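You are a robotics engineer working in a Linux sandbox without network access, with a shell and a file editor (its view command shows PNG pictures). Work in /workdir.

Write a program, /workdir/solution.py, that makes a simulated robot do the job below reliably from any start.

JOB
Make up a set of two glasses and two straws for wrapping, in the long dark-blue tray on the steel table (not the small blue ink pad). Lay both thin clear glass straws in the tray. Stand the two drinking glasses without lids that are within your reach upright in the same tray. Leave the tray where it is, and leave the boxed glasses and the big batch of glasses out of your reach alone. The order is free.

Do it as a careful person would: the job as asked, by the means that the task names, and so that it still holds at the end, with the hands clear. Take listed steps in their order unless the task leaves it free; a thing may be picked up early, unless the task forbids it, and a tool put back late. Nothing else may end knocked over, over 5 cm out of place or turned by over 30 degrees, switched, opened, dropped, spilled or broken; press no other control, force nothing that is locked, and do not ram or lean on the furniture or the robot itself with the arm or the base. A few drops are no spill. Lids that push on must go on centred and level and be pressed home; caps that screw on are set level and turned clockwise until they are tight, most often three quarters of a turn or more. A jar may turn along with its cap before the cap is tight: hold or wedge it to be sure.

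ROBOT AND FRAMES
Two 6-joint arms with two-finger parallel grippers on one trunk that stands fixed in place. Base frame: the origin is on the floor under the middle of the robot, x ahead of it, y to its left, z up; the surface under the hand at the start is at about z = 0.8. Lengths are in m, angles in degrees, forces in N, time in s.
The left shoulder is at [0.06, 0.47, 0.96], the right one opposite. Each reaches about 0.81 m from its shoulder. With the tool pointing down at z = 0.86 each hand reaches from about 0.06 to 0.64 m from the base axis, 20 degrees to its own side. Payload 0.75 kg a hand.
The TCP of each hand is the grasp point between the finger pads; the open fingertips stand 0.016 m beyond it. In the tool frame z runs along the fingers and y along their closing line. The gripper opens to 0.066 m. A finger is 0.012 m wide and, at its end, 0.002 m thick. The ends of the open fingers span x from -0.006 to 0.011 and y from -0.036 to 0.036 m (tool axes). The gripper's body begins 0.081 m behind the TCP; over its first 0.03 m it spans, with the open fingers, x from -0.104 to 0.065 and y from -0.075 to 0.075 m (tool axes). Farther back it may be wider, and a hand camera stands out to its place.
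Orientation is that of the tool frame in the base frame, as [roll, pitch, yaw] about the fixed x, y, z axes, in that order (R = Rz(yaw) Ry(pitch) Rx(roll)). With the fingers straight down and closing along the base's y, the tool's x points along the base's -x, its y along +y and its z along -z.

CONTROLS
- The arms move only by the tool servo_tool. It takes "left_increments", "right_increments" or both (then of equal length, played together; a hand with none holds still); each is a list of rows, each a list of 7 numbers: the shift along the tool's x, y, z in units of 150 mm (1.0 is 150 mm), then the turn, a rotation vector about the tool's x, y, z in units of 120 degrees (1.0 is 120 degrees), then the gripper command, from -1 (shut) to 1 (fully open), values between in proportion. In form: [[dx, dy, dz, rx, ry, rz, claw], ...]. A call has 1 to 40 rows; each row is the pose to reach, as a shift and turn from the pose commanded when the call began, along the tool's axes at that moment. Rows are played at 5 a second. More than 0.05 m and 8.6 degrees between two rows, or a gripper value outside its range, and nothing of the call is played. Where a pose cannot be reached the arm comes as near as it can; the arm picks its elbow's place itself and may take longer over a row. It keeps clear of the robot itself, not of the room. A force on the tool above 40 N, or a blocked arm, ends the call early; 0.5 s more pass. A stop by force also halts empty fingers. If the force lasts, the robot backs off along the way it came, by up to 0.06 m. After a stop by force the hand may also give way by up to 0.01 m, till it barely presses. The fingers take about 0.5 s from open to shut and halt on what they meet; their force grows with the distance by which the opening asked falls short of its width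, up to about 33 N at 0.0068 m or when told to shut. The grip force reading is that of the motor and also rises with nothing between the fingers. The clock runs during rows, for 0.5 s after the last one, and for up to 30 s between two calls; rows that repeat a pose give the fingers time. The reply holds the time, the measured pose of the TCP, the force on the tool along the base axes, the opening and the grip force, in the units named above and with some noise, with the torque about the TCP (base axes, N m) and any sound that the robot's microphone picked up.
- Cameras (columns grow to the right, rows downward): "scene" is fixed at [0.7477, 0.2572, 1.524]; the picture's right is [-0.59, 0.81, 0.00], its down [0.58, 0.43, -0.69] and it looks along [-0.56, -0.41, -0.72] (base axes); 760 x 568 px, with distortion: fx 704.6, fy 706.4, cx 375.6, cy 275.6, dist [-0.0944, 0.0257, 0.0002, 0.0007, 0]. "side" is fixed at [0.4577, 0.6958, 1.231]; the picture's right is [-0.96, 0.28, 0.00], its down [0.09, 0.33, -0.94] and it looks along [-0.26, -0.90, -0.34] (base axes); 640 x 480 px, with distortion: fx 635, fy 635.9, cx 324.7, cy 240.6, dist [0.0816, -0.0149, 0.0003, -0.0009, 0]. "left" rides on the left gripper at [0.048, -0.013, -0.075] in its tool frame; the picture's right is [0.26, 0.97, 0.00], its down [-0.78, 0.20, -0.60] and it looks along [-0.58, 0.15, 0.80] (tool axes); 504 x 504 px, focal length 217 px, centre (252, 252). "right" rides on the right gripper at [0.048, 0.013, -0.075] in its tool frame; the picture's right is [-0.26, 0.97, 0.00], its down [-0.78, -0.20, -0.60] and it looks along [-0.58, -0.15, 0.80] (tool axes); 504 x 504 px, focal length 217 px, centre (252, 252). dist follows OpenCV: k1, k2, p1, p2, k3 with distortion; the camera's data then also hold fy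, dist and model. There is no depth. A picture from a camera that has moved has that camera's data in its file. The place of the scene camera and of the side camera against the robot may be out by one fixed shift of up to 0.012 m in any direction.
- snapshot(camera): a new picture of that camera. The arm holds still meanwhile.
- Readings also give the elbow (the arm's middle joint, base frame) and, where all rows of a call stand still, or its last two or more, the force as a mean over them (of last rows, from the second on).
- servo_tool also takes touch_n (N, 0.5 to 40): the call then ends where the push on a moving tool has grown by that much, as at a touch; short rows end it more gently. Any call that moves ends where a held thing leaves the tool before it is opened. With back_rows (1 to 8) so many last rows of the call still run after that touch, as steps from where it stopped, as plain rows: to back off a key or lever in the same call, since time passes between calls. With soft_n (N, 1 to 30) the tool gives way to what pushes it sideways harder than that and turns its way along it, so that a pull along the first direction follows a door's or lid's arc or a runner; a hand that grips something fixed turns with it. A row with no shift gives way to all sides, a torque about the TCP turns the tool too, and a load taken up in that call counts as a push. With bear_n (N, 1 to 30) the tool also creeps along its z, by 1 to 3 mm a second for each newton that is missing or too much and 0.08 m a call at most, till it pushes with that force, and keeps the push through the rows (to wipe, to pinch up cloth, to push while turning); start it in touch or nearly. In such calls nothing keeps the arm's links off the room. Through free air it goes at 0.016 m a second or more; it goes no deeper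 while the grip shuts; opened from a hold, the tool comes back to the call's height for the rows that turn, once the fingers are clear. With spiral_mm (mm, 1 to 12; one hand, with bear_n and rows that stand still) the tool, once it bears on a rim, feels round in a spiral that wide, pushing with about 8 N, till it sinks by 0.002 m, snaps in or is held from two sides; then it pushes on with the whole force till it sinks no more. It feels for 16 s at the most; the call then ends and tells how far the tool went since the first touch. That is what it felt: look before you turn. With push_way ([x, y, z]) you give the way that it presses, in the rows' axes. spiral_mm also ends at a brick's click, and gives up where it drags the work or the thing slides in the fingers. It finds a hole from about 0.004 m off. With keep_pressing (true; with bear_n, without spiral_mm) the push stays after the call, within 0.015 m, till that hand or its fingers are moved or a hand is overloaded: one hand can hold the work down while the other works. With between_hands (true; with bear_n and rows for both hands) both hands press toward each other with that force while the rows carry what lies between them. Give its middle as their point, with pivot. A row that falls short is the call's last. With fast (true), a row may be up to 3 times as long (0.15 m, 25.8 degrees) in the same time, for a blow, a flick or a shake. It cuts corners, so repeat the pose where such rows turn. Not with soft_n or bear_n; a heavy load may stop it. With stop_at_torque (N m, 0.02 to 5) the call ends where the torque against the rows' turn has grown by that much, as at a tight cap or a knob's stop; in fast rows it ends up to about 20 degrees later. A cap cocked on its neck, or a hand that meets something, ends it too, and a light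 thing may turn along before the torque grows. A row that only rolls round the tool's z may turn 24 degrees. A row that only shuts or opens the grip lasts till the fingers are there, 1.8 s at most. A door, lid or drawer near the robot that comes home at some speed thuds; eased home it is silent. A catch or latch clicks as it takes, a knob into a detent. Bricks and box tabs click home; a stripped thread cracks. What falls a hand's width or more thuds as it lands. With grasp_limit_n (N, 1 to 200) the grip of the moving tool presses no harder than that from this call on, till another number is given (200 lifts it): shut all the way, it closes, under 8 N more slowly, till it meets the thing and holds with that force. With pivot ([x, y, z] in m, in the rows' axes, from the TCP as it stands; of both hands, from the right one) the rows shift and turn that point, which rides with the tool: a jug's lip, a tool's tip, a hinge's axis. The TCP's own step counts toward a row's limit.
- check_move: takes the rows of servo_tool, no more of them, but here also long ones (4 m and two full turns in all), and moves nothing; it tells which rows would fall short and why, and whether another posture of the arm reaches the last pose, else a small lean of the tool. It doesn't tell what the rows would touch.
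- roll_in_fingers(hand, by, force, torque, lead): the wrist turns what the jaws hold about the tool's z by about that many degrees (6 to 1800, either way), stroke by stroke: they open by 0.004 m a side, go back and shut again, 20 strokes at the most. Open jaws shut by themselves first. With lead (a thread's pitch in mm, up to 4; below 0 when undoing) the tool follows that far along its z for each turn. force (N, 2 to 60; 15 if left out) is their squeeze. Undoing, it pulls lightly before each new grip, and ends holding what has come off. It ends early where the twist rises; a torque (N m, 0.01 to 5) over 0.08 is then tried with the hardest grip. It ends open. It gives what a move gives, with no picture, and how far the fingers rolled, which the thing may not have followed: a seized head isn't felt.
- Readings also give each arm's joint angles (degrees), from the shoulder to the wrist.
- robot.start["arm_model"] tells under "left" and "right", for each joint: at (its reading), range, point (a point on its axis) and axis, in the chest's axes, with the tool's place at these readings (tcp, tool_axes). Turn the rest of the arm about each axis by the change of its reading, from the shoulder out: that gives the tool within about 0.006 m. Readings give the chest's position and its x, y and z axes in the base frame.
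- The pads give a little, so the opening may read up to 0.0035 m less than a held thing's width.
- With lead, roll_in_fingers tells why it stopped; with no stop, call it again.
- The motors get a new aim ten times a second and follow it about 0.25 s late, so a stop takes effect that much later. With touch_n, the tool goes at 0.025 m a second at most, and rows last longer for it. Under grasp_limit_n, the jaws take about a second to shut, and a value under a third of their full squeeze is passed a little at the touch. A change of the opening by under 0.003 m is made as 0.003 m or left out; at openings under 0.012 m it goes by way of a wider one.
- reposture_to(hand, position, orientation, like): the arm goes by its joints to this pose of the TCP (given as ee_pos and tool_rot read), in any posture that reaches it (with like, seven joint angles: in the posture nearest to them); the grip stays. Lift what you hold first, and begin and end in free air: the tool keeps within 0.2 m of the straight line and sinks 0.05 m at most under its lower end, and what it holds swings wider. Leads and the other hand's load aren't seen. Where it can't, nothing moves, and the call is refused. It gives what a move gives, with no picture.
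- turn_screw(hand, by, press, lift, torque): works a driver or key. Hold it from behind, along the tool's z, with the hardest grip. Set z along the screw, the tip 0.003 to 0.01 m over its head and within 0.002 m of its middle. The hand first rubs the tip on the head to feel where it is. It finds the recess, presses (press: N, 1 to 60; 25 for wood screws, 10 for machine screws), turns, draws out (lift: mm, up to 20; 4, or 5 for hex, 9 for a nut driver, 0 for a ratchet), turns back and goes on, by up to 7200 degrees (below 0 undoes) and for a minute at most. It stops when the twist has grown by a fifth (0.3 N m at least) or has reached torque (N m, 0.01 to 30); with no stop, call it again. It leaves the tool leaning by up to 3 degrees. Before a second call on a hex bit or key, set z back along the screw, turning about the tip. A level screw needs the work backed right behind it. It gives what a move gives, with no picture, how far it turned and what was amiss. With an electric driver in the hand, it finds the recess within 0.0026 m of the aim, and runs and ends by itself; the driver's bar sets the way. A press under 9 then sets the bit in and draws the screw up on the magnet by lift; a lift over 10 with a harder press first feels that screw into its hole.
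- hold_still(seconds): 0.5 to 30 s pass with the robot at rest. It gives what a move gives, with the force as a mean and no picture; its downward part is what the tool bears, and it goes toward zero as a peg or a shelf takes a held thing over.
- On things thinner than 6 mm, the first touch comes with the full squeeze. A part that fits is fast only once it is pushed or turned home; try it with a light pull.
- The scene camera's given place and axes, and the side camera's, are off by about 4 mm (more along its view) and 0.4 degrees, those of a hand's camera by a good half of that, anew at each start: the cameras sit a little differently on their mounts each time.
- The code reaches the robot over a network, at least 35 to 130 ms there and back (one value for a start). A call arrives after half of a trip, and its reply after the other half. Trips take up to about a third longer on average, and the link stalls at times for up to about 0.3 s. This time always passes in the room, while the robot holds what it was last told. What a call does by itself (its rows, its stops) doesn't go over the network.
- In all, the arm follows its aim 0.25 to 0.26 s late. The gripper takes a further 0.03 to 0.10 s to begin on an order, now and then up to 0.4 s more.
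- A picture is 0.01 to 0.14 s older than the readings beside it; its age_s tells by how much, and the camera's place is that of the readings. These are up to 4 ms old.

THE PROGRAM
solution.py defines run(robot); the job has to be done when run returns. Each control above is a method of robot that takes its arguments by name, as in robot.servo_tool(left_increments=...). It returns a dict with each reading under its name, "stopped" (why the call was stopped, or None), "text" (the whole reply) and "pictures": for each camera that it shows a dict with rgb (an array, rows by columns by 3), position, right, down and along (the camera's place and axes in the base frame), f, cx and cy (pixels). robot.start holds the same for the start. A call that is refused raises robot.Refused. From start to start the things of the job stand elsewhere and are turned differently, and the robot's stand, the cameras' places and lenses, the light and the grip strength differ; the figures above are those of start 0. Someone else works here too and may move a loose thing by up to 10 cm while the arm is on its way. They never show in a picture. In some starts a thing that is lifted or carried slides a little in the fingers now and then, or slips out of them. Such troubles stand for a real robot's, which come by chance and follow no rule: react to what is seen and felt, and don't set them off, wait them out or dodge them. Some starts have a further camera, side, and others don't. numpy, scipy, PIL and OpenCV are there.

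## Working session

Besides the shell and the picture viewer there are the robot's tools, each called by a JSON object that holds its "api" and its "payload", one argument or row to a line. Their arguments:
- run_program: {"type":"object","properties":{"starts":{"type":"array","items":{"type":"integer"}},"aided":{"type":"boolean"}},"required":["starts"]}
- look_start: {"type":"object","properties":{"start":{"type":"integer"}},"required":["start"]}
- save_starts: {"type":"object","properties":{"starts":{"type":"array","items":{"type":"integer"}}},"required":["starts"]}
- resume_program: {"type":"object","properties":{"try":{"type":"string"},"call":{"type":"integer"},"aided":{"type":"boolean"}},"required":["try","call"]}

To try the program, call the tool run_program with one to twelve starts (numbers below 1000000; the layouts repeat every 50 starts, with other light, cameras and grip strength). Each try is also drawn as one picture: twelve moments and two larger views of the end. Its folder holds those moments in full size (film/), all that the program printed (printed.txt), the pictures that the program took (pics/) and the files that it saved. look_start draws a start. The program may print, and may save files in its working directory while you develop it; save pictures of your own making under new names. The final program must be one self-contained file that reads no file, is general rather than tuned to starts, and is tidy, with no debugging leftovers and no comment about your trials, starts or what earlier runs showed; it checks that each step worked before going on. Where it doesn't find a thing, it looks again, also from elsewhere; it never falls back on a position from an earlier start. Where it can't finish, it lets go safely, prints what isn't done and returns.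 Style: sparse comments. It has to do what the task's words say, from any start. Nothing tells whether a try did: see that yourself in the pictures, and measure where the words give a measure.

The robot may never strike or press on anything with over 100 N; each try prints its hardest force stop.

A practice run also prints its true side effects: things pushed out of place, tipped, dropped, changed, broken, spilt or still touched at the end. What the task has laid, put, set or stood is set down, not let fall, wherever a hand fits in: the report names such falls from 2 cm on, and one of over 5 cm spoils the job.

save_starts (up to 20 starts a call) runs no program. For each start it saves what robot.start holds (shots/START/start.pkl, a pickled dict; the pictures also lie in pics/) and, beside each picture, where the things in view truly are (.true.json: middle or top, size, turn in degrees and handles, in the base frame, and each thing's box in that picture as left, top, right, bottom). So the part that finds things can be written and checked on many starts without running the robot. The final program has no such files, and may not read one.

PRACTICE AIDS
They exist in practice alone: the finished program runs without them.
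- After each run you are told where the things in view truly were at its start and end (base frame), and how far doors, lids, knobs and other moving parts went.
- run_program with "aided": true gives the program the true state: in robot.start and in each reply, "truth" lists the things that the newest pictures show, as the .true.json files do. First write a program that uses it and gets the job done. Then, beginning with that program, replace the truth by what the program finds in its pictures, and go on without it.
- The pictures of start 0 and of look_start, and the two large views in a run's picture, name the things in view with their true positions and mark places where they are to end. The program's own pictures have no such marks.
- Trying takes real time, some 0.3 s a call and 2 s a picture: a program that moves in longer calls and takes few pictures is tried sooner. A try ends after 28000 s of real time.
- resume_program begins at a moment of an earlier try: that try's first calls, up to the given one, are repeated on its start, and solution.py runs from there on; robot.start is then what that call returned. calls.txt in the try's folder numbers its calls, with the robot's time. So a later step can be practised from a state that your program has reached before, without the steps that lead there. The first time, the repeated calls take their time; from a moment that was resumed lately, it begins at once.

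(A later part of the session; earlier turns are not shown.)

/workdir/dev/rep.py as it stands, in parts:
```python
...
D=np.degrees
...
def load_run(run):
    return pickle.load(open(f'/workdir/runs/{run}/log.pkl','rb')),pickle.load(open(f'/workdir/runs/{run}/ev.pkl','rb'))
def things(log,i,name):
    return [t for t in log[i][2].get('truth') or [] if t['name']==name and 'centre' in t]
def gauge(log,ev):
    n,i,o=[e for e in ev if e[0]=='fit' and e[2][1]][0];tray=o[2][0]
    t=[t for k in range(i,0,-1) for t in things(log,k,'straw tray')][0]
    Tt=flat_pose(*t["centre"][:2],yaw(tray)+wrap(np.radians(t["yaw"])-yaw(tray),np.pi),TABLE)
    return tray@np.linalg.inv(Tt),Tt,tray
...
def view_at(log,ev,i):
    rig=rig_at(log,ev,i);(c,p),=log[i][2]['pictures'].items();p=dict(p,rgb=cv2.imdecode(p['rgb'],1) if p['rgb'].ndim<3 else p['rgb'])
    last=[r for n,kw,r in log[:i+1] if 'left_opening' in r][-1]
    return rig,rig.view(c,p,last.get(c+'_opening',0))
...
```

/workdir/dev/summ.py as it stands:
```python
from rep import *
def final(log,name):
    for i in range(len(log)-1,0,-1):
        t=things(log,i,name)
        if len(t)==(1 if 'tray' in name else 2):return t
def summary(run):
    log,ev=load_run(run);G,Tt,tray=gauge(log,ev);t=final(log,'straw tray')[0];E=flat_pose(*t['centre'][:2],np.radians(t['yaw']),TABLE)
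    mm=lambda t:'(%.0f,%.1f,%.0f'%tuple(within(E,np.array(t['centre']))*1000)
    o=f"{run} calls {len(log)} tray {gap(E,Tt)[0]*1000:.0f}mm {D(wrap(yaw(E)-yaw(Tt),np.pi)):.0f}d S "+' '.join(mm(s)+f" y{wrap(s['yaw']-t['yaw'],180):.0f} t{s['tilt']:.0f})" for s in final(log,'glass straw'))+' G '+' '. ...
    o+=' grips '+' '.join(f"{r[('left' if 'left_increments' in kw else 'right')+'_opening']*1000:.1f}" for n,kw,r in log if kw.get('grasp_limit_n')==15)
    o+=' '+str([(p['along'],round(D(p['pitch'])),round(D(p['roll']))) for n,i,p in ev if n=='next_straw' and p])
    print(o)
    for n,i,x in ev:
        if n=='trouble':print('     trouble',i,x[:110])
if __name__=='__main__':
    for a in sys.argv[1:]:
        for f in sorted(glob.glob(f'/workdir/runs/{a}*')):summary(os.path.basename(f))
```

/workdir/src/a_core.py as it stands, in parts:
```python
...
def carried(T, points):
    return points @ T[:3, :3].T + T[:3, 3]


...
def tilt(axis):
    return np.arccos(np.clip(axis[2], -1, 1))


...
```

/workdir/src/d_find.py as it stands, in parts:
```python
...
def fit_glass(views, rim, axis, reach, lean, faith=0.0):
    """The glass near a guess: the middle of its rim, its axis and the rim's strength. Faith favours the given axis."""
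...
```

{"api": "run_program", "payload": {
  "starts": [152,156,157,158,160,162,164,166,168,170],
  "aided": true
}}

```text
start 152: the program ran to its end; ended at 290 s after 169 calls; force stops 0; side effects: none; picture: runs/035_start152/film.png
truly, at the start (base frame, m): glass straw middle [0.245, 0.079, 0.804], turned -107.0 degrees; straw tray top [0.436, 0.094, 0.803], turned -82.0 degrees; glass straw middle [0.34, 0.132, 0.804], turned 91.0 degrees; drinking glass middle [0.454, 0.273, 0.874], turned 90.0 degrees; drinking glass middle [0.455, -0.1, 0.874], turned 112.0 degrees; sponge middle [0.33, -0.23, 0.816]; spray bottle middle [0.5, -0.25, 0.935], turned 70.0 degrees; straw tray middle [0.436, 0.094, 0.811], turned -82.0 degrees; ink pad middle [0.39, 0.38, 0.808], turned -90.0 degrees; long sample box flap middle [0.712, -0.125, 0.998], turned to 150.1 degrees (shut 0.0, open 190.0); reject tray middle [0.655, -0.095, 0.815], turned -90.0 degrees; kitchen scale tare button middle [0.514, 0.355, 0.819], slid to -0.0 (shut 0.0, open 0.002); rubber stamp middle [0.4, 0.51, 0.837], turned -85.0 degrees
truly, at the end (base frame, m): glass straw middle [0.481, 0.099, 0.808], turned -84.0 degrees; straw tray top [0.436, 0.094, 0.803], turned -82.0 degrees; glass straw middle [0.398, 0.089, 0.808], turned 98.0 degrees; drinking glass middle [0.435, 0.137, 0.878], turned 68.0 degrees; drinking glass middle [0.449, 0.03, 0.878], turned 141.0 degrees; spray bottle trigger middle [0.487, -0.285, 1.025], turned to -0.0 degrees (shut 0.0, open 20.0); ink pad middle [0.39, 0.38, 0.808], turned -90.0 degrees; sponge middle [0.33, -0.23, 0.816]; spray bottle middle [0.5, -0.25, 0.935], turned 70.0 degrees; kitchen scale tare button middle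 [0.514, 0.355, 0.819], slid to -0.0 (shut 0.0, open 0.002)
truly, parts that move: long sample box flap turns from 0 (shut) to 190 (open) degrees: 150.1 at the start, 150.1 to 150.1 on the way, 150.1 at the end; kitchen scale tare button slides from 0 (shut) to 2 (open) mm: -0 at the start, -0 to -0 on the way, -0 at the end; spray bottle trigger turns from 0 (shut) to 20 (open) degrees: -0 at the start, -0 to -0 on the way, -0 at the end; short sample box flap turns from 0 (shut) to 190 (open) degrees: 112 at the start, 112 to 112 on the way, 112 at the end
Both straws lie in the tray and both glasses stand in it.

start 156: the program ran to its end; ended at 295 s after 164 calls; force stops 0; side effects: none; picture: runs/035_start156/film.png
truly, at the start (base frame, m): glass straw middle [0.239, 0.163, 0.804], turned -79.0 degrees; straw tray top [0.49, 0.127, 0.803], turned -80.0 degrees; glass straw middle [0.316, 0.102, 0.804], turned -105.0 degrees; drinking glass middle [0.35, 0.256, 0.874], turned -78.0 degrees; drinking glass middle [0.294, -0.062, 0.874], turned -8.0 degrees; ink pad middle [0.39, 0.38, 0.808], turned -90.0 degrees; kitchen scale tare button middle [0.514, 0.355, 0.819], slid to -0.0 (shut 0.0, open 0.002); straw tray middle [0.49, 0.127, 0.811], turned -80.0 degrees; sponge middle [0.33, -0.23, 0.816]; rubber stamp middle [0.4, 0.51, 0.837], turned -85.0 degrees; spray bottle trigger middle [0.487, -0.285, 1.025], turned to -0.0 degrees (shut 0.0, open 20.0); kitchen scale middle [0.6, 0.41, 0.809], turned -90.0 degrees; spray bottle middle [0.5, -0.25, 0.935], turned 70.0 degrees; black plastic lid middle [0.599, 0.562, 0.882], turned 54.0 degrees; black plastic lid middle [0.599, 0.562, 0.849], turned -133.0 degrees; black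 plastic lid middle [0.598, 0.562, 0.816], turned -92.0 degrees
truly, at the end (base frame, m): glass straw middle [0.441, 0.123, 0.808], turned -80.0 degrees; glass straw middle [0.531, 0.137, 0.808], turned -80.0 degrees; drinking glass middle [0.478, 0.181, 0.878], turned -91.0 degrees; drinking glass middle [0.492, 0.091, 0.878], turned 19.0 degrees; spray bottle trigger middle [0.487, -0.285, 1.025], turned to -0.0 degrees (shut 0.0, open 20.0); ink pad middle [0.39, 0.38, 0.808], turned -90.0 degrees; rubber stamp middle [0.4, 0.51, 0.837], turned -85.0 degrees; sponge middle [0.33, -0.23, 0.816]; spray bottle middle [0.5, -0.25, 0.935], turned 70.0 degrees; packing slip middle [0.31, 0.65, 0.8], its own corners [[0.277, 0.705, 0.8], [0.27, 0.6, 0.8], [0.343, 0.595, 0.8], [0.351, 0.7, 0.8]], 100% lying open; kitchen scale tare button middle [0.514, 0.355, 0.819], slid to -0.0 (shut 0.0, open 0.002); black plastic lid middle [0.599, 0.562, 0.882], turned 54.0 degrees
truly, parts that move: kitchen scale tare button slides from 0 (shut) to 2 (open) mm: -0 at the start, -0 to -0 on the way, -0 at the end; spray bottle trigger turns from 0 (shut) to 20 (open) degrees: -0 at the start, -0 to -0 on the way, -0 at the end; long sample box flap turns from 0 (shut) to 190 (open) degrees: 150.1 at the start, 150.1 to 150.1 on the way, 150.1 at the end; short sample box flap turns from 0 (shut) to 190 (open) degrees: 112 at the start, 112 to 112 on the way, 112 at the end
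Both straws lie in the tray and both glasses stand in it.

start 157: the program ran to its end; ended at 319 s after 170 calls; force stops 0; side effects: none; picture: runs/035_start157/film.png
truly, at the start (base frame, m): glass straw middle [0.234, -0.072, 0.804], turned -94.0 degrees; straw tray top [0.485, 0.005, 0.803], turned 89.0 degrees; glass straw middle [0.343, -0.013, 0.804], turned 66.0 degrees; drinking glass middle [0.353, 0.158, 0.874], turned -20.0 degrees; drinking glass middle [0.37, -0.195, 0.874], turned -174.0 degrees; sponge middle [0.33, -0.33, 0.816]; straw tray middle [0.485, 0.005, 0.811], turned 89.0 degrees; spray bottle middle [0.5, -0.35, 0.935], turned 70.0 degrees; ink pad middle [0.39, 0.28, 0.808], turned -90.0 degrees; reject tray middle [0.655, -0.195, 0.815], turned -90.0 degrees; long sample box flap middle [0.712, -0.225, 0.998], turned to 150.1 degrees (shut 0.0, open 190.0); kitchen scale tare button middle [0.514, 0.255, 0.819], slid to -0.0 (shut 0.0, open 0.002); rubber stamp middle [0.4, 0.41, 0.837], turned -85.0 degrees
truly, at the end (base frame, m): glass straw middle [0.533, 0.002, 0.808], turned -90.0 degrees; straw tray top [0.487, 0.006, 0.803], turned 89.0 degrees; glass straw middle [0.444, 0.003, 0.808], turned 89.0 degrees; drinking glass middle [0.49, 0.06, 0.878], turned -33.0 degrees; drinking glass middle [0.488, -0.047, 0.878], turned -148.0 degrees; spray bottle trigger middle [0.487, -0.385, 1.025], turned to -0.0 degrees (shut 0.0, open 20.0); sponge middle [0.33, -0.33, 0.816]; rubber stamp middle [0.4, 0.41, 0.837], turned -85.0 degrees; packing slip middle [0.31, 0.55, 0.8], its own corners [[0.277, 0.605, 0.8], [0.27, 0.5, 0.8], [0.343, 0.495, 0.8], [0.351, 0.6, 0.8]], 100% lying open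; spray bottle middle [0.5, -0.35, 0.935], turned 70.0 degrees; ink pad middle [0.39, 0.28, 0.808], turned -90.0 degrees; black plastic lid middle [0.598, 0.462, 0.882], turned 54.0 degrees; kitchen scale tare button middle [0.514, 0.255, 0.819], slid to -0.0 (shut 0.0, open 0.002); black plastic lid middle [0.599, 0.462, 0.849], turned -133.0 degrees
truly, parts that move: long sample box flap turns from 0 (shut) to 190 (open) degrees: 150.1 at the start, 150.1 to 150.1 on the way, 150.1 at the end; kitchen scale tare button slides from 0 (shut) to 2 (open) mm: -0 at the start, -0 to -0 on the way, -0 at the end; spray bottle trigger turns from 0 (shut) to 20 (open) degrees: -0 at the start, -0 to -0 on the way, -0 at the end; desk lamp switch slides from 0 (shut) to 2 (open) mm: -0 at the start, -0 to -0 on the way, -0 at the end; short sample box flap turns from 0 (shut) to 190 (open) degrees: 112 at the start, 112 to 112 on the way, 112 at the end
Both straws lie in the tray and both glasses stand in it.

start 158: the program ran to its end; ended at 378 s after 201 calls; force stops 0; side effects: none; picture: runs/035_start158/film.png
truly, at the start (base frame, m): glass straw middle [0.242, -0.04, 0.804], turned 88.0 degrees; straw tray top [0.441, 0.016, 0.803], turned -90.0 degrees; glass straw middle [0.31, -0.02, 0.804], turned -90.0 degrees; drinking glass middle [0.302, 0.134, 0.874], turned 176.0 degrees; drinking glass middle [0.243, -0.207, 0.874], turned -42.0 degrees; spray bottle trigger middle [0.487, -0.385, 1.025], turned to -0.0 degrees (shut 0.0, open 20.0); sponge middle [0.33, -0.33, 0.816]; spray bottle middle [0.5, -0.35, 0.935], turned 70.0 degrees; straw tray middle [0.441, 0.016, 0.811], turned -90.0 degrees; ink pad middle [0.39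, 0.28, 0.808], turned -90.0 degrees; kitchen scale tare button middle [0.514, 0.255, 0.819], slid to -0.0 (shut 0.0, open 0.002); long sample box flap middle [0.712, -0.225, 0.998], turned to 150.1 degrees (shut 0.0, open 190.0); rubber stamp middle [0.4, 0.41, 0.837], turned -85.0 degrees; reject tray middle [0.655, -0.195, 0.815], turned -90.0 degrees
truly, at the end (base frame, m): glass straw middle [0.482, 0.013, 0.808], turned 89.0 degrees; straw tray top [0.438, 0.016, 0.803], turned -90.0 degrees; glass straw middle [0.392, 0.017, 0.808], turned -92.0 degrees; drinking glass middle [0.443, 0.056, 0.878], turned 145.0 degrees; drinking glass middle [0.439, -0.039, 0.878], turned -28.0 degrees; spray bottle trigger middle [0.487, -0.385, 1.025], turned to -0.0 degrees (shut 0.0, open 20.0); sponge middle [0.33, -0.33, 0.816]; rubber stamp middle [0.4, 0.41, 0.837], turned -85.0 degrees; packing slip middle [0.31, 0.55, 0.8], its own corners [[0.277, 0.605, 0.8], [0.27, 0.5, 0.8], [0.343, 0.495, 0.8], [0.351, 0.6, 0.8]], 100% lying open; spray bottle middle [0.5, -0.35, 0.935], turned 70.0 degrees; ink pad middle [0.39, 0.28, 0.808], turned -90.0 degrees; black plastic lid middle [0.598, 0.462, 0.882], turned 54.0 degrees; kitchen scale tare button middle [0.514, 0.255, 0.819], slid to -0.0 (shut 0.0, open 0.002)
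truly, parts that move: spray bottle trigger turns from 0 (shut) to 20 (open) degrees: -0 at the start, -0 to -0 on the way, -0 at the end; kitchen scale tare button slides from 0 (shut) to 2 (open) mm: -0 at the start, -0 to -0 on the way, -0 at the end; long sample box flap turns from 0 (shut) to 190 (open) degrees: 150.1 at the start, 150.1 to 150.1 on the way, 150.1 at the end
Looking afresh: a straw does not lie in the tray as it should.
Both straws lie in the tray and both glasses stand in it.

start 160: the program ran to its end; ended at 332 s after 192 calls; force stops 0; side effects: none; picture: runs/035_start160/film.png
truly, at the start (base frame, m): glass straw middle [0.242, -0.044, 0.804], turned -71.0 degrees; straw tray top [0.465, 0.071, 0.803], turned 6.0 degrees; glass straw middle [0.313, -0.045, 0.804], turned 86.0 degrees; drinking glass middle [0.378, 0.219, 0.874], turned 3.0 degrees; drinking glass middle [0.443, -0.162, 0.874], turned -173.0 degrees; sponge middle [0.33, -0.28, 0.816]; spray bottle trigger middle [0.487, -0.334, 1.025], turned to -0.0 degrees (shut 0.0, open 20.0); ink pad middle [0.39, 0.33, 0.808], turned -90.0 degrees; spray bottle middle [0.5, -0.3, 0.935], turned 70.0 degrees; straw tray middle [0.465, 0.071, 0.811], turned 6.0 degrees; kitchen scale tare button middle [0.514, 0.305, 0.819], slid to -0.0 (shut 0.0, open 0.002); rubber stamp middle [0.4, 0.46, 0.837], turned -85.0 degrees
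truly, at the end (base frame, m): glass straw middle [0.462, 0.118, 0.808], turned -175.0 degrees; straw tray top [0.465, 0.072, 0.803], turned 5.0 degrees; glass straw middle [0.471, 0.028, 0.808], turned 5.0 degrees; drinking glass middle [0.412, 0.068, 0.878], turned -29.0 degrees; drinking glass middle [0.493, 0.078, 0.878], turned -102.0 degrees; spray bottle trigger middle [0.487, -0.334, 1.025], turned to -0.0 degrees (shut 0.0, open 20.0); rubber stamp middle [0.4, 0.46, 0.837], turned -85.0 degrees; sponge middle [0.33, -0.28, 0.816]; ink pad middle [0.39, 0.33, 0.808], turned -90.0 degrees; packing slip middle [0.31, 0.6, 0.8], its own corners [[0.277, 0.655, 0.8], [0.269, 0.55, 0.8], [0.343, 0.545, 0.8], [0.351, 0.65, 0.8]], 100% lying open; spray bottle middle [0.5, -0.3, 0.935], turned 70.0 degrees; kitchen scale tare button middle [0.514, 0.305, 0.819], slid to -0.0 (shut 0.0, open 0.002); black plastic lid middle [0.598, 0.512, 0.882], turned 54.0 degrees; black plastic lid middle [0.599, 0.512, 0.849], turned -133.0 degrees
truly, parts that move: spray bottle trigger turns from 0 (shut) to 20 (open) degrees: -0 at the start, -0 to -0 on the way, -0 at the end; kitchen scale tare button slides from 0 (shut) to 2 (open) mm: -0 at the start, -0 to -0 on the way, -0 at the end; long sample box flap turns from 0 (shut) to 190 (open) degrees: 150.1 at the start, 150.1 to 150.1 on the way, 150.1 at the end; desk lamp switch slides from 0 (shut) to 2 (open) mm: -0 at the start, -0 to -0 on the way, -0 at the end; short sample box flap turns from 0 (shut) to 190 (open) degrees: 112 at the start, 112 to 112 on the way, 112 at the end
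Looking afresh: the glass does not stand as it was put.
Both straws lie in the tray and both glasses stand in it.

start 162: the program ran to its end; ended at 501 s after 277 calls; force stops 0; side effects: none; picture: runs/035_start162/film.png
truly, at the start (base frame, m): glass straw middle [0.234, -0.127, 0.804], turned -100.0 degrees; straw tray top [0.46, -0.02, 0.803], turned 85.0 degrees; glass straw middle [0.309, -0.008, 0.804], turned -89.0 degrees; drinking glass middle [0.253, 0.156, 0.874], turned 159.0 degrees; drinking glass middle [0.32, -0.195, 0.874], turned 33.0 degrees; spray bottle middle [0.5, -0.35, 0.935], turned 70.0 degrees; sponge middle [0.33, -0.33, 0.816]; ink pad middle [0.39, 0.28, 0.808], turned -90.0 degrees; kitchen scale tare button middle [0.514, 0.255, 0.819], slid to -0.0 (shut 0.0, open 0.002); straw tray middle [0.46, -0.02, 0.811], turned 85.0 degrees; rubber stamp middle [0.4, 0.41, 0.837], turned -85.0 degrees; long sample box flap middle [0.712, -0.225, 0.998], turned to 150.1 degrees (shut 0.0, open 190.0); kitchen scale middle [0.6, 0.31, 0.809], turned -90.0 degrees; reject tray middle [0.655, -0.195, 0.815], turned -90.0 degrees; black plastic lid middle [0.598, 0.462, 0.882], turned 54.0 degrees
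truly, at the end (base frame, m): glass straw middle [0.417, -0.014, 0.808], turned -95.0 degrees; straw tray top [0.463, -0.025, 0.803], turned 86.0 degrees; glass straw middle [0.507, -0.025, 0.808], turned -93.0 degrees; drinking glass middle [0.464, 0.029, 0.878], turned 147.0 degrees; drinking glass middle [0.463, -0.066, 0.878], turned 58.0 degrees; spray bottle trigger middle [0.487, -0.385, 1.025], turned to -0.0 degrees (shut 0.0, open 20.0); sponge middle [0.33, -0.33, 0.816]; rubber stamp middle [0.4, 0.41, 0.837], turned -85.0 degrees; packing slip middle [0.31, 0.55, 0.8], its own corners [[0.277, 0.605, 0.8], [0.27, 0.5, 0.8], [0.343, 0.495, 0.8], [0.351, 0.6, 0.8]], 100% lying open; spray bottle middle [0.5, -0.35, 0.935], turned 70.0 degrees; ink pad middle [0.39, 0.28, 0.808], turned -90.0 degrees; black plastic lid middle [0.598, 0.462, 0.882], turned 54.0 degrees; kitchen scale tare button middle [0.514, 0.255, 0.819], slid to -0.0 (shut 0.0, open 0.002); black plastic lid middle [0.599, 0.462, 0.849], turned -133.0 degrees; black plastic lid middle [0.599, 0.539, 0.849], turned -122.0 degrees
truly, parts that move: kitchen scale tare button slides from 0 (shut) to 2 (open) mm: -0 at the start, -0 to -0 on the way, -0 at the end; long sample box flap turns from 0 (shut) to 190 (open) degrees: 150.1 at the start, 150.1 to 150.1 on the way, 150.1 at the end; spray bottle trigger turns from 0 (shut) to 20 (open) degrees: -0 at the start, -0 to -0 on the way, -0 at the end; short sample box flap turns from 0 (shut) to 190 (open) degrees: 112 at the start, 112 to 112 on the way, 112 at the end
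Looking afresh: the left arm was stopped: stopped in row 13 (left hand): the held thing left the tool; the commanded pose is now the measured one.
Looking afresh: the right arm was stopped: stopped in row 5 (right hand): the held thing left the tool; the commanded pose is now the measured one.
Both straws lie in the tray and both glasses stand in it.

start 164: the program ran to its end; ended at 306 s after 172 calls; force stops 0; side effects: none; picture: runs/035_start164/film.png
truly, at the start (base frame, m): glass straw middle [0.256, 0.053, 0.804], turned -88.0 degrees; straw tray top [0.482, 0.027, 0.803], turned 89.0 degrees; glass straw middle [0.31, 0.03, 0.804], turned -90.0 degrees; drinking glass middle [0.255, 0.228, 0.874], turned -179.0 degrees; drinking glass middle [0.286, -0.144, 0.874], turned -170.0 degrees; ink pad middle [0.39, 0.33, 0.808], turned -90.0 degrees; spray bottle trigger middle [0.487, -0.335, 1.025], turned to -0.0 degrees (shut 0.0, open 20.0); kitchen scale tare button middle [0.514, 0.305, 0.819], slid to -0.0 (shut 0.0, open 0.002); sponge middle [0.33, -0.28, 0.816]; spray bottle middle [0.5, -0.3, 0.935], turned 70.0 degrees; straw tray middle [0.482, 0.027, 0.811], turned 89.0 degrees; rubber stamp middle [0.4, 0.46, 0.837], turned -85.0 degrees; kitchen scale middle [0.6, 0.36, 0.809], turned -90.0 degrees; long sample box flap middle [0.712, -0.175, 0.998], turned to 150.1 degrees (shut 0.0, open 190.0); reject tray middle [0.655, -0.145, 0.815], turned -90.0 degrees; black plastic lid middle [0.598, 0.512, 0.882], turned 54.0 degrees
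truly, at the end (base frame, m): glass straw middle [0.53, 0.026, 0.808], turned -91.0 degrees; straw tray top [0.483, 0.026, 0.803], turned 88.0 degrees; glass straw middle [0.437, 0.03, 0.808], turned -91.0 degrees; drinking glass middle [0.484, 0.082, 0.878], turned 172.0 degrees; drinking glass middle [0.478, -0.028, 0.878], turned -164.0 degrees; spray bottle trigger middle [0.487, -0.335, 1.025], turned to -0.0 degrees (shut 0.0, open 20.0); rubber stamp middle [0.4, 0.46, 0.837], turned -85.0 degrees; sponge middle [0.33, -0.28, 0.816]; ink pad middle [0.39, 0.33, 0.808], turned -90.0 degrees; spray bottle middle [0.5, -0.3, 0.935], turned 70.0 degrees; packing slip middle [0.31, 0.6, 0.8], its own corners [[0.277, 0.655, 0.8], [0.27, 0.55, 0.8], [0.343, 0.545, 0.8], [0.351, 0.65, 0.8]], 100% lying open; kitchen scale tare button middle [0.514, 0.305, 0.819], slid to -0.0 (shut 0.0, open 0.002); black plastic lid middle [0.598, 0.512, 0.882], turned 54.0 degrees; black plastic lid middle [0.599, 0.512, 0.849], turned -133.0 degrees
truly, parts that move: spray bottle trigger turns from 0 (shut) to 20 (open) degrees: -0 at the start, -0 to -0 on the way, -0 at the end; kitchen scale tare button slides from 0 (shut) to 2 (open) mm: -0 at the start, -0 to -0 on the way, -0 at the end; long sample box flap turns from 0 (shut) to 190 (open) degrees: 150.1 at the start, 150.1 to 150.1 on the way, 150.1 at the end; short sample box flap turns from 0 (shut) to 190 (open) degrees: 112 at the start, 112 to 112 on the way, 112 at the end
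Both straws lie in the tray and both glasses stand in it.

start 166: the program ran to its end; ended at 316 s after 167 calls; force stops 0; side effects: none; picture: runs/035_start166/film.png
truly, at the start (base frame, m): glass straw middle [0.246, 0.054, 0.804], turned -107.0 degrees; straw tray top [0.454, -0.049, 0.803], turned 106.0 degrees; glass straw middle [0.31, 0.03, 0.804], turned -90.0 degrees; drinking glass middle [0.384, 0.17, 0.874], turned 40.0 degrees; drinking glass middle [0.247, -0.123, 0.874], turned 172.0 degrees; ink pad middle [0.39, 0.33, 0.808], turned -90.0 degrees; spray bottle trigger middle [0.487, -0.335, 1.025], turned to -0.0 degrees (shut 0.0, open 20.0); sponge middle [0.33, -0.28, 0.816]; straw tray middle [0.454, -0.049, 0.811], turned 106.0 degrees; kitchen scale tare button middle [0.514, 0.305, 0.819], slid to -0.0 (shut 0.0, open 0.002); spray bottle middle [0.5, -0.3, 0.935], turned 70.0 degrees; rubber stamp middle [0.4, 0.46, 0.837], turned -85.0 degrees; kitchen scale middle [0.6, 0.36, 0.809], turned -90.0 degrees; long sample box flap middle [0.712, -0.175, 0.998], turned to 150.1 degrees (shut 0.0, open 190.0)
truly, at the end (base frame, m): glass straw middle [0.501, -0.037, 0.808], turned -74.0 degrees; glass straw middle [0.414, -0.061, 0.808], turned -73.0 degrees; drinking glass middle [0.44, 0.005, 0.878], turned 15.0 degrees; drinking glass middle [0.472, -0.089, 0.878], turned 177.0 degrees; spray bottle trigger middle [0.487, -0.335, 1.025], turned to -0.0 degrees (shut 0.0, open 20.0); rubber stamp middle [0.4, 0.46, 0.837], turned -85.0 degrees; sponge middle [0.33, -0.28, 0.816]; ink pad middle [0.39, 0.33, 0.808], turned -90.0 degrees; spray bottle middle [0.5, -0.3, 0.935], turned 70.0 degrees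; packing slip middle [0.31, 0.6, 0.8], its own corners [[0.277, 0.655, 0.8], [0.27, 0.55, 0.8], [0.343, 0.545, 0.8], [0.351, 0.65, 0.8]], 100% lying open; kitchen scale tare button middle [0.514, 0.305, 0.819], slid to -0.0 (shut 0.0, open 0.002); black plastic lid middle [0.598, 0.512, 0.882], turned 54.0 degrees; black plastic lid middle [0.599, 0.512, 0.849], turned -133.0 degrees
truly, parts that move: spray bottle trigger turns from 0 (shut) to 20 (open) degrees: -0 at the start, -0 to -0 on the way, -0 at the end; kitchen scale tare button slides from 0 (shut) to 2 (open) mm: -0 at the start, -0 to -0 on the way, -0 at the end; long sample box flap turns from 0 (shut) to 190 (open) degrees: 150.1 at the start, 150.1 to 150.1 on the way, 150.1 at the end
Both straws lie in the tray and both glasses stand in it.

start 168: the program ran to its end; ended at 396 s after 210 calls; force stops 0; side effects: none; picture: runs/035_start168/film.png
truly, at the start (base frame, m): glass straw middle [0.237, 0.113, 0.804], turned 109.0 degrees; straw tray top [0.42, 0.03, 0.803], turned -90.0 degrees; glass straw middle [0.316, -0.058, 0.804], turned -75.0 degrees; drinking glass middle [0.385, 0.211, 0.874], turned -77.0 degrees; drinking glass middle [0.407, -0.161, 0.874], turned 4.0 degrees; straw tray middle [0.42, 0.03, 0.811], turned -90.0 degrees; sponge middle [0.33, -0.28, 0.816]; spray bottle trigger middle [0.487, -0.335, 1.025], turned to -0.0 degrees (shut 0.0, open 20.0); spray bottle middle [0.5, -0.3, 0.935], turned 70.0 degrees; ink pad middle [0.39, 0.33, 0.808], turned -90.0 degrees; long sample box flap middle [0.712, -0.175, 0.998], turned to 150.1 degrees (shut 0.0, open 190.0); reject tray middle [0.655, -0.145, 0.815], turned -90.0 degrees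; kitchen scale tare button middle [0.514, 0.305, 0.819], slid to -0.0 (shut 0.0, open 0.002); rubber stamp middle [0.4, 0.46, 0.837], turned -85.0 degrees
truly, at the end (base frame, m): glass straw middle [0.465, 0.028, 0.808], turned 90.0 degrees; straw tray top [0.419, 0.03, 0.803], turned -90.0 degrees; glass straw middle [0.374, 0.029, 0.808], turned -89.0 degrees; drinking glass middle [0.42, 0.07, 0.878], turned -125.0 degrees; drinking glass middle [0.423, -0.025, 0.878], turned 49.0 degrees; spray bottle trigger middle [0.487, -0.335, 1.025], turned to -0.0 degrees (shut 0.0, open 20.0); rubber stamp middle [0.4, 0.46, 0.837], turned -85.0 degrees; sponge middle [0.33, -0.28, 0.816]; ink pad middle [0.39, 0.33, 0.808], turned -90.0 degrees; packing slip middle [0.31, 0.6, 0.8], its own corners [[0.277, 0.655, 0.8], [0.27, 0.55, 0.8], [0.343, 0.545, 0.8], [0.351, 0.65, 0.8]], 100% lying open; spray bottle middle [0.5, -0.3, 0.935], turned 70.0 degrees; kitchen scale tare button middle [0.514, 0.305, 0.819], slid to -0.0 (shut 0.0, open 0.002)
truly, parts that move: spray bottle trigger turns from 0 (shut) to 20 (open) degrees: -0 at the start, -0 to -0 on the way, -0 at the end; long sample box flap turns from 0 (shut) to 190 (open) degrees: 150.1 at the start, 150.1 to 150.1 on the way, 150.1 at the end; kitchen scale tare button slides from 0 (shut) to 2 (open) mm: -0 at the start, -0 to -0 on the way, -0 at the end
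Looking afresh: the right arm was stopped: stopped in row 6 (right hand): the held thing left the tool; the commanded pose is now the measured one.
Both straws lie in the tray and both glasses stand in it.

start 170: the program ran to its end; ended at 324 s after 166 calls; force stops 0; side effects: none; picture: runs/035_start170/film.png
truly, at the start (base frame, m): glass straw middle [0.286, 0.083, 0.804], turned -84.0 degrees; straw tray top [0.512, -0.032, 0.803], turned -108.0 degrees; glass straw middle [0.377, 0.079, 0.804], turned 78.0 degrees; drinking glass middle [0.356, 0.266, 0.874], turned 86.0 degrees; drinking glass middle [0.35, -0.118, 0.874], turned -160.0 degrees; sponge middle [0.38, -0.23, 0.816]; spray bottle trigger middle [0.537, -0.285, 1.025], turned to -0.0 degrees (shut 0.0, open 20.0); straw tray middle [0.512, -0.032, 0.811], turned -108.0 degrees; spray bottle middle [0.55, -0.25, 0.935], turned 70.0 degrees; ink pad middle [0.44, 0.38, 0.808], turned -90.0 degrees; reject tray middle [0.705, -0.095, 0.815], turned -90.0 degrees; long sample box flap middle [0.762, -0.125, 0.998], turned to 150.1 degrees (shut 0.0, open 190.0); kitchen scale tare button middle [0.564, 0.355, 0.819], slid to -0.0 (shut 0.0, open 0.002)
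truly, at the end (base frame, m): glass straw middle [0.47, -0.021, 0.808], turned -108.0 degrees; straw tray top [0.514, -0.031, 0.803], turned -108.0 degrees; glass straw middle [0.558, -0.043, 0.808], turned 72.0 degrees; drinking glass middle [0.536, 0.033, 0.878], turned 63.0 degrees; drinking glass middle [0.498, -0.082, 0.878], turned -166.0 degrees; spray bottle trigger middle [0.537, -0.285, 1.025], turned to -0.0 degrees (shut 0.0, open 20.0); ink pad middle [0.44, 0.38, 0.808], turned -90.0 degrees; rubber stamp middle [0.45, 0.51, 0.837], turned -85.0 degrees; sponge middle [0.38, -0.23, 0.816]; packing slip middle [0.36, 0.65, 0.8], its own corners [[0.327, 0.705, 0.8], [0.32, 0.6, 0.8], [0.393, 0.595, 0.8], [0.401, 0.7, 0.8]], 100% lying open; spray bottle middle [0.55, -0.25, 0.935], turned 70.0 degrees; kitchen scale tare button middle [0.564, 0.355, 0.819], slid to -0.0 (shut 0.0, open 0.002)
truly, parts that move: spray bottle trigger turns from 0 (shut) to 20 (open) degrees: -0 at the start, -0 to -0 on the way, -0 at the end; long sample box flap turns from 0 (shut) to 190 (open) degrees: 150.1 at the start, 150.1 to 150.1 on the way, 150.1 at the end; kitchen scale tare button slides from 0 (shut) to 2 (open) mm: -0 at the start, -0 to -0 on the way, -0 at the end; short sample box flap turns from 0 (shut) to 190 (open) degrees: 112 at the start, 112 to 112 on the way, 112 at the end
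Both straws lie in the tray and both glasses stand in it.
```

```bash
cd /workdir/dev; python summ.py 035 | cut -c1-150; python rep.py 035_start160 | grep -e next_glass -e tray_from -e fit_glass -e trouble | tail -14 | cut -c1-130; python rep.py 035_start160 140 156 | grep -e move_gl -e pic| cut -c1-130
```

```text
035_start152 calls 170 tray 0mm 0d S (1,45.3,8 y-2 t60) (-0,-38.3,8 y0 t91) G (-43,5.0,78 t0) (65,4.0,78 t0) grips 6.7 6.7 [(-0.05, 0, 12), (-0.05, 0,
035_start156 calls 165 tray 3mm 0d S (-4,-46.0,8 y0 t30) (-2,45.1,8 y0 t30) G (-55,0.5,78 t0) (36,-1.3,78 t0) grips 6.8 7.0 [(-0.03, 0, -12), (-0.03, 
035_start157 calls 171 tray 2mm 0d S (-3,-46.1,8 y1 t30) (-4,42.9,8 y0 t60) G (54,-2.1,78 t0) (-53,-1.9,78 t0) grips 6.7 6.8 [(-0.03, 30, -22), (-0.05
035_start158 calls 202 tray 3mm 0d S (3,44.0,8 y-1 t60) (-1,-46.0,8 y-2 t3) G (-40,5.0,78 t0) (55,1.0,78 t0) grips 7.1 6.8 [(0, 30, 0), (-0.03, 10, -1
     trouble 86 a straw does not lie in the tray as it should
035_start160 calls 193 tray 1mm -1d S (1,46.1,8 y0 t7) (2,-44.4,8 y0 t0) G (-53,0.6,78 t0) (28,3.5,78 t0) grips 6.7 6.9 [(-0.05, 10, 12), (-0.03, 0, -
     trouble 155 the glass does not stand as it was put
035_start162 calls 278 tray 6mm 1d S (8,46.7,8 y-1 t1) (3,-43.9,8 y1 t20) G (54,2.8,78 t0) (-41,-2.9,78 t0) grips 6.9 6.6 6.6 [(-0.05, 0, 0), (-0.05, 
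     trouble 78 the left arm was stopped: stopped in row 13 (left hand): the held thing left the tool; the commanded pose is n
     trouble 180 the right arm was stopped: stopped in row 5 (right hand): the held thing left the tool; the commanded pose is 
035_start164 calls 173 tray 1mm -1d S (2,-47.0,8 y1 t31) (2,46.1,8 y1 t1) G (56,1.0,78 t0) (-54,3.1,78 t0) grips 7.0 6.6 [(-0.03, 20, 0), (-0.03, 10, 
035_start166 calls 168 tray 1mm 0d S (-1,-47.5,8 y0 t34) (-0,42.7,8 y1 t2) G (56,-0.5,78 t0) (-43,-5.3,78 t0) grips 6.8 6.7 [(0.03, 30, 0), (-0.03, 0,
035_start168 calls 211 tray 1mm 0d S (2,46.0,8 y0 t0) (1,-45.0,8 y1 t32) G (-40,1.0,78 t0) (55,4.0,78 t0) grips 6.9 6.9 [(-0.05, 0, 0), (-0.03, 10, 0)
     trouble 93 the right arm was stopped: stopped in row 6 (right hand): the held thing left the tool; the commanded pose is 
035_start170 calls 167 tray 2mm 0d S (4,-44.9,8 y0 t30) (-2,45.6,8 y0 t1) G (-68,1.1,78 t0) (53,0.5,78 t0) grips 6.7 6.7 [(0, 30, 0), (0, 30, 0)]
128 next_glass cost=4.607 arm=left glass=[-209 -117] spot=[41  2] pitch=25 yaw=-69 spot_yaw=-26
131 fit_glass str 0.64 err [2 1 0] t0.1/0 guess [-1  1  0] t0.0/0
131 fit_glass str 0.40 err [ 0  1 -1] t0.4/0 guess [-3  0  0] t0.0/0
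132 fit_glass str 0.61 err [-3  1  1] t0.3/0 guess [-3  0  0] t0.0/0
139 fit_glass str 0.45 err [-4  2  2] t1.3/1 guess [-2  1  0] t0.9/1
142 fit_glass str 0.43 err [-4  2  2] t0.6/0 guess [-4  2  2] t0.5/0
144 fit_glass str 0.46 err [ 0 -1 -1] t0.6/1 guess [-2 -2  1] t0.1/1
144 tray_from [0 2] -0.7
148 fit_glass str 0.49 err [-7  1 -1] t4.1/0 guess [-1 -1  0] t0.5/0
148 tray_from [0 2] -0.7
155 fit_glass str 0.63 err [ 0  0 -1] t0.3/0 guess [-13   1   0] t0.0/0
155 trouble the glass does not stand as it was put
192 fit_glass str 0.56 err [-1  0 -1] t0.3/0 guess [-3  1  2] t0.0/0
192 fit_glass str 0.50 err [ 1  0 -2] t0.2/0 guess [-2  0  2] t0.0/0
140     move_glass l n2 tip [-238 -129  156] op 4.2 F27 g(-210,-117,103)
141     move_glass l n6 tip [-171 -113  152] op 4.2 F23 g(-142,-103,99)
143     move_glass l n18 tip [ 26 -26 166] op 4.2 F26 g(39,2,112 t1)
145     move_glass l n2 tip [ 27 -26 166] op 4.2 F26 g(40,2,112)
146     move_glass l n2 tip [ 27 -26 167] op 4.2 F25 g(40,2,113)
147     move_glass l n7 tip [ 28 -28 142] op 4.2 F6 g(40,1,88)
149     move_glass l n5 tip [ 26 -28 144] op 4.2 F28 g(35,1,89 t4)
150     move_glass l n2 tip [ 27 -26 145] op 4.2 F22 g(36,2,90 t4)
151     move_glass l n2 tip [ 24 -27 145] op 4.2 F31 g(33,3,90 t4)
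152     move_glass l n6 tip [ 25 -30 134] op 4.3 F25 s(2,47,8 y-1 t7) g(34,0,80 t5)
153     move_glass l n4 tip [ 25 -31 134] op 26.3 F3 g(29,4,78)
154     move_glass l n8 tip [ 24 -31 176] op 26.3 F28 
```

```bash
cd /workdir/dev; cat > t_faith.py <<'EOF'
from rep import *
from multiprocessing import Pool
def one(run):
    cv2.setNumThreads(1)
    log,ev=load_run(run);G,Tt,tray=gauge(log,ev);Gi=np.linalg.inv(G);rows=[]
    for n,i,o in ev:
        if n!='fit_glass' or log[i][1].get('tag')!='held_glass':continue
        c=things(log,i,'drinking glass')
        if not c:continue
        rig,v=view_at(log,ev,i);rim,axis=o[0][:2];r=[]
        for faith in(.03,.05,.08):
            a,b,st=fit_glass([v],rim,axis,(.012,.012,.025),.25,faith);p=carried(Gi,a-.073*b)
            t=min(c,key=lambda t:np.linalg.norm(p-t['centre']));r+=[np.linalg.norm((p-t['centre'])[:2])*1000,D(tilt(b))]
        rows.append((run,i,r+[t.get('tilt',0),D(tilt(axis))]))
    return rows
if __name__=='__main__':
    runs=[os.path.basename(f) for a in('025','026','030','033','034','035') for f in sorted(glob.glob(f'/workdir/runs/{a}*'))]
    R=sum(Pool(os.cpu_count()).map(one,runs),[]);X=np.array([r[2] for r in R]);print(len(X))
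    for k in range(3):e=np.abs(X[:,2*k+1]-X[:,6]);print(k,np.percentile(X[:,2*k],[50,90,97,100]),np.percentile(e,[50,90,97,100]),(e>2.5).sum())
    for run,i,r in R:
        if np.abs(np.array(r[1:6:2])-r[6]).max()>2.5:print(run,i,np.round(r,1))
EOF
OMP_NUM_THREADS=1 OPENBLAS_NUM_THREADS=1 timeout 570 python t_faith.py
```

```text
0Traceback (most recent call last):
  File "/workdir/dev/t_faith.py", line 19, in <module>
    for k in range(3):e=np.abs(X[:,2*k+1]-X[:,6]);print(k,np.percentile(X[:,2*k],[50,90,97,100]),np.percentile(e,[50,90,97,100]),(e>2.5).sum())
                               ~^^^^^^^^^
IndexError: too many indices for array: array is 1-dimensional, but 2 were indexed
```

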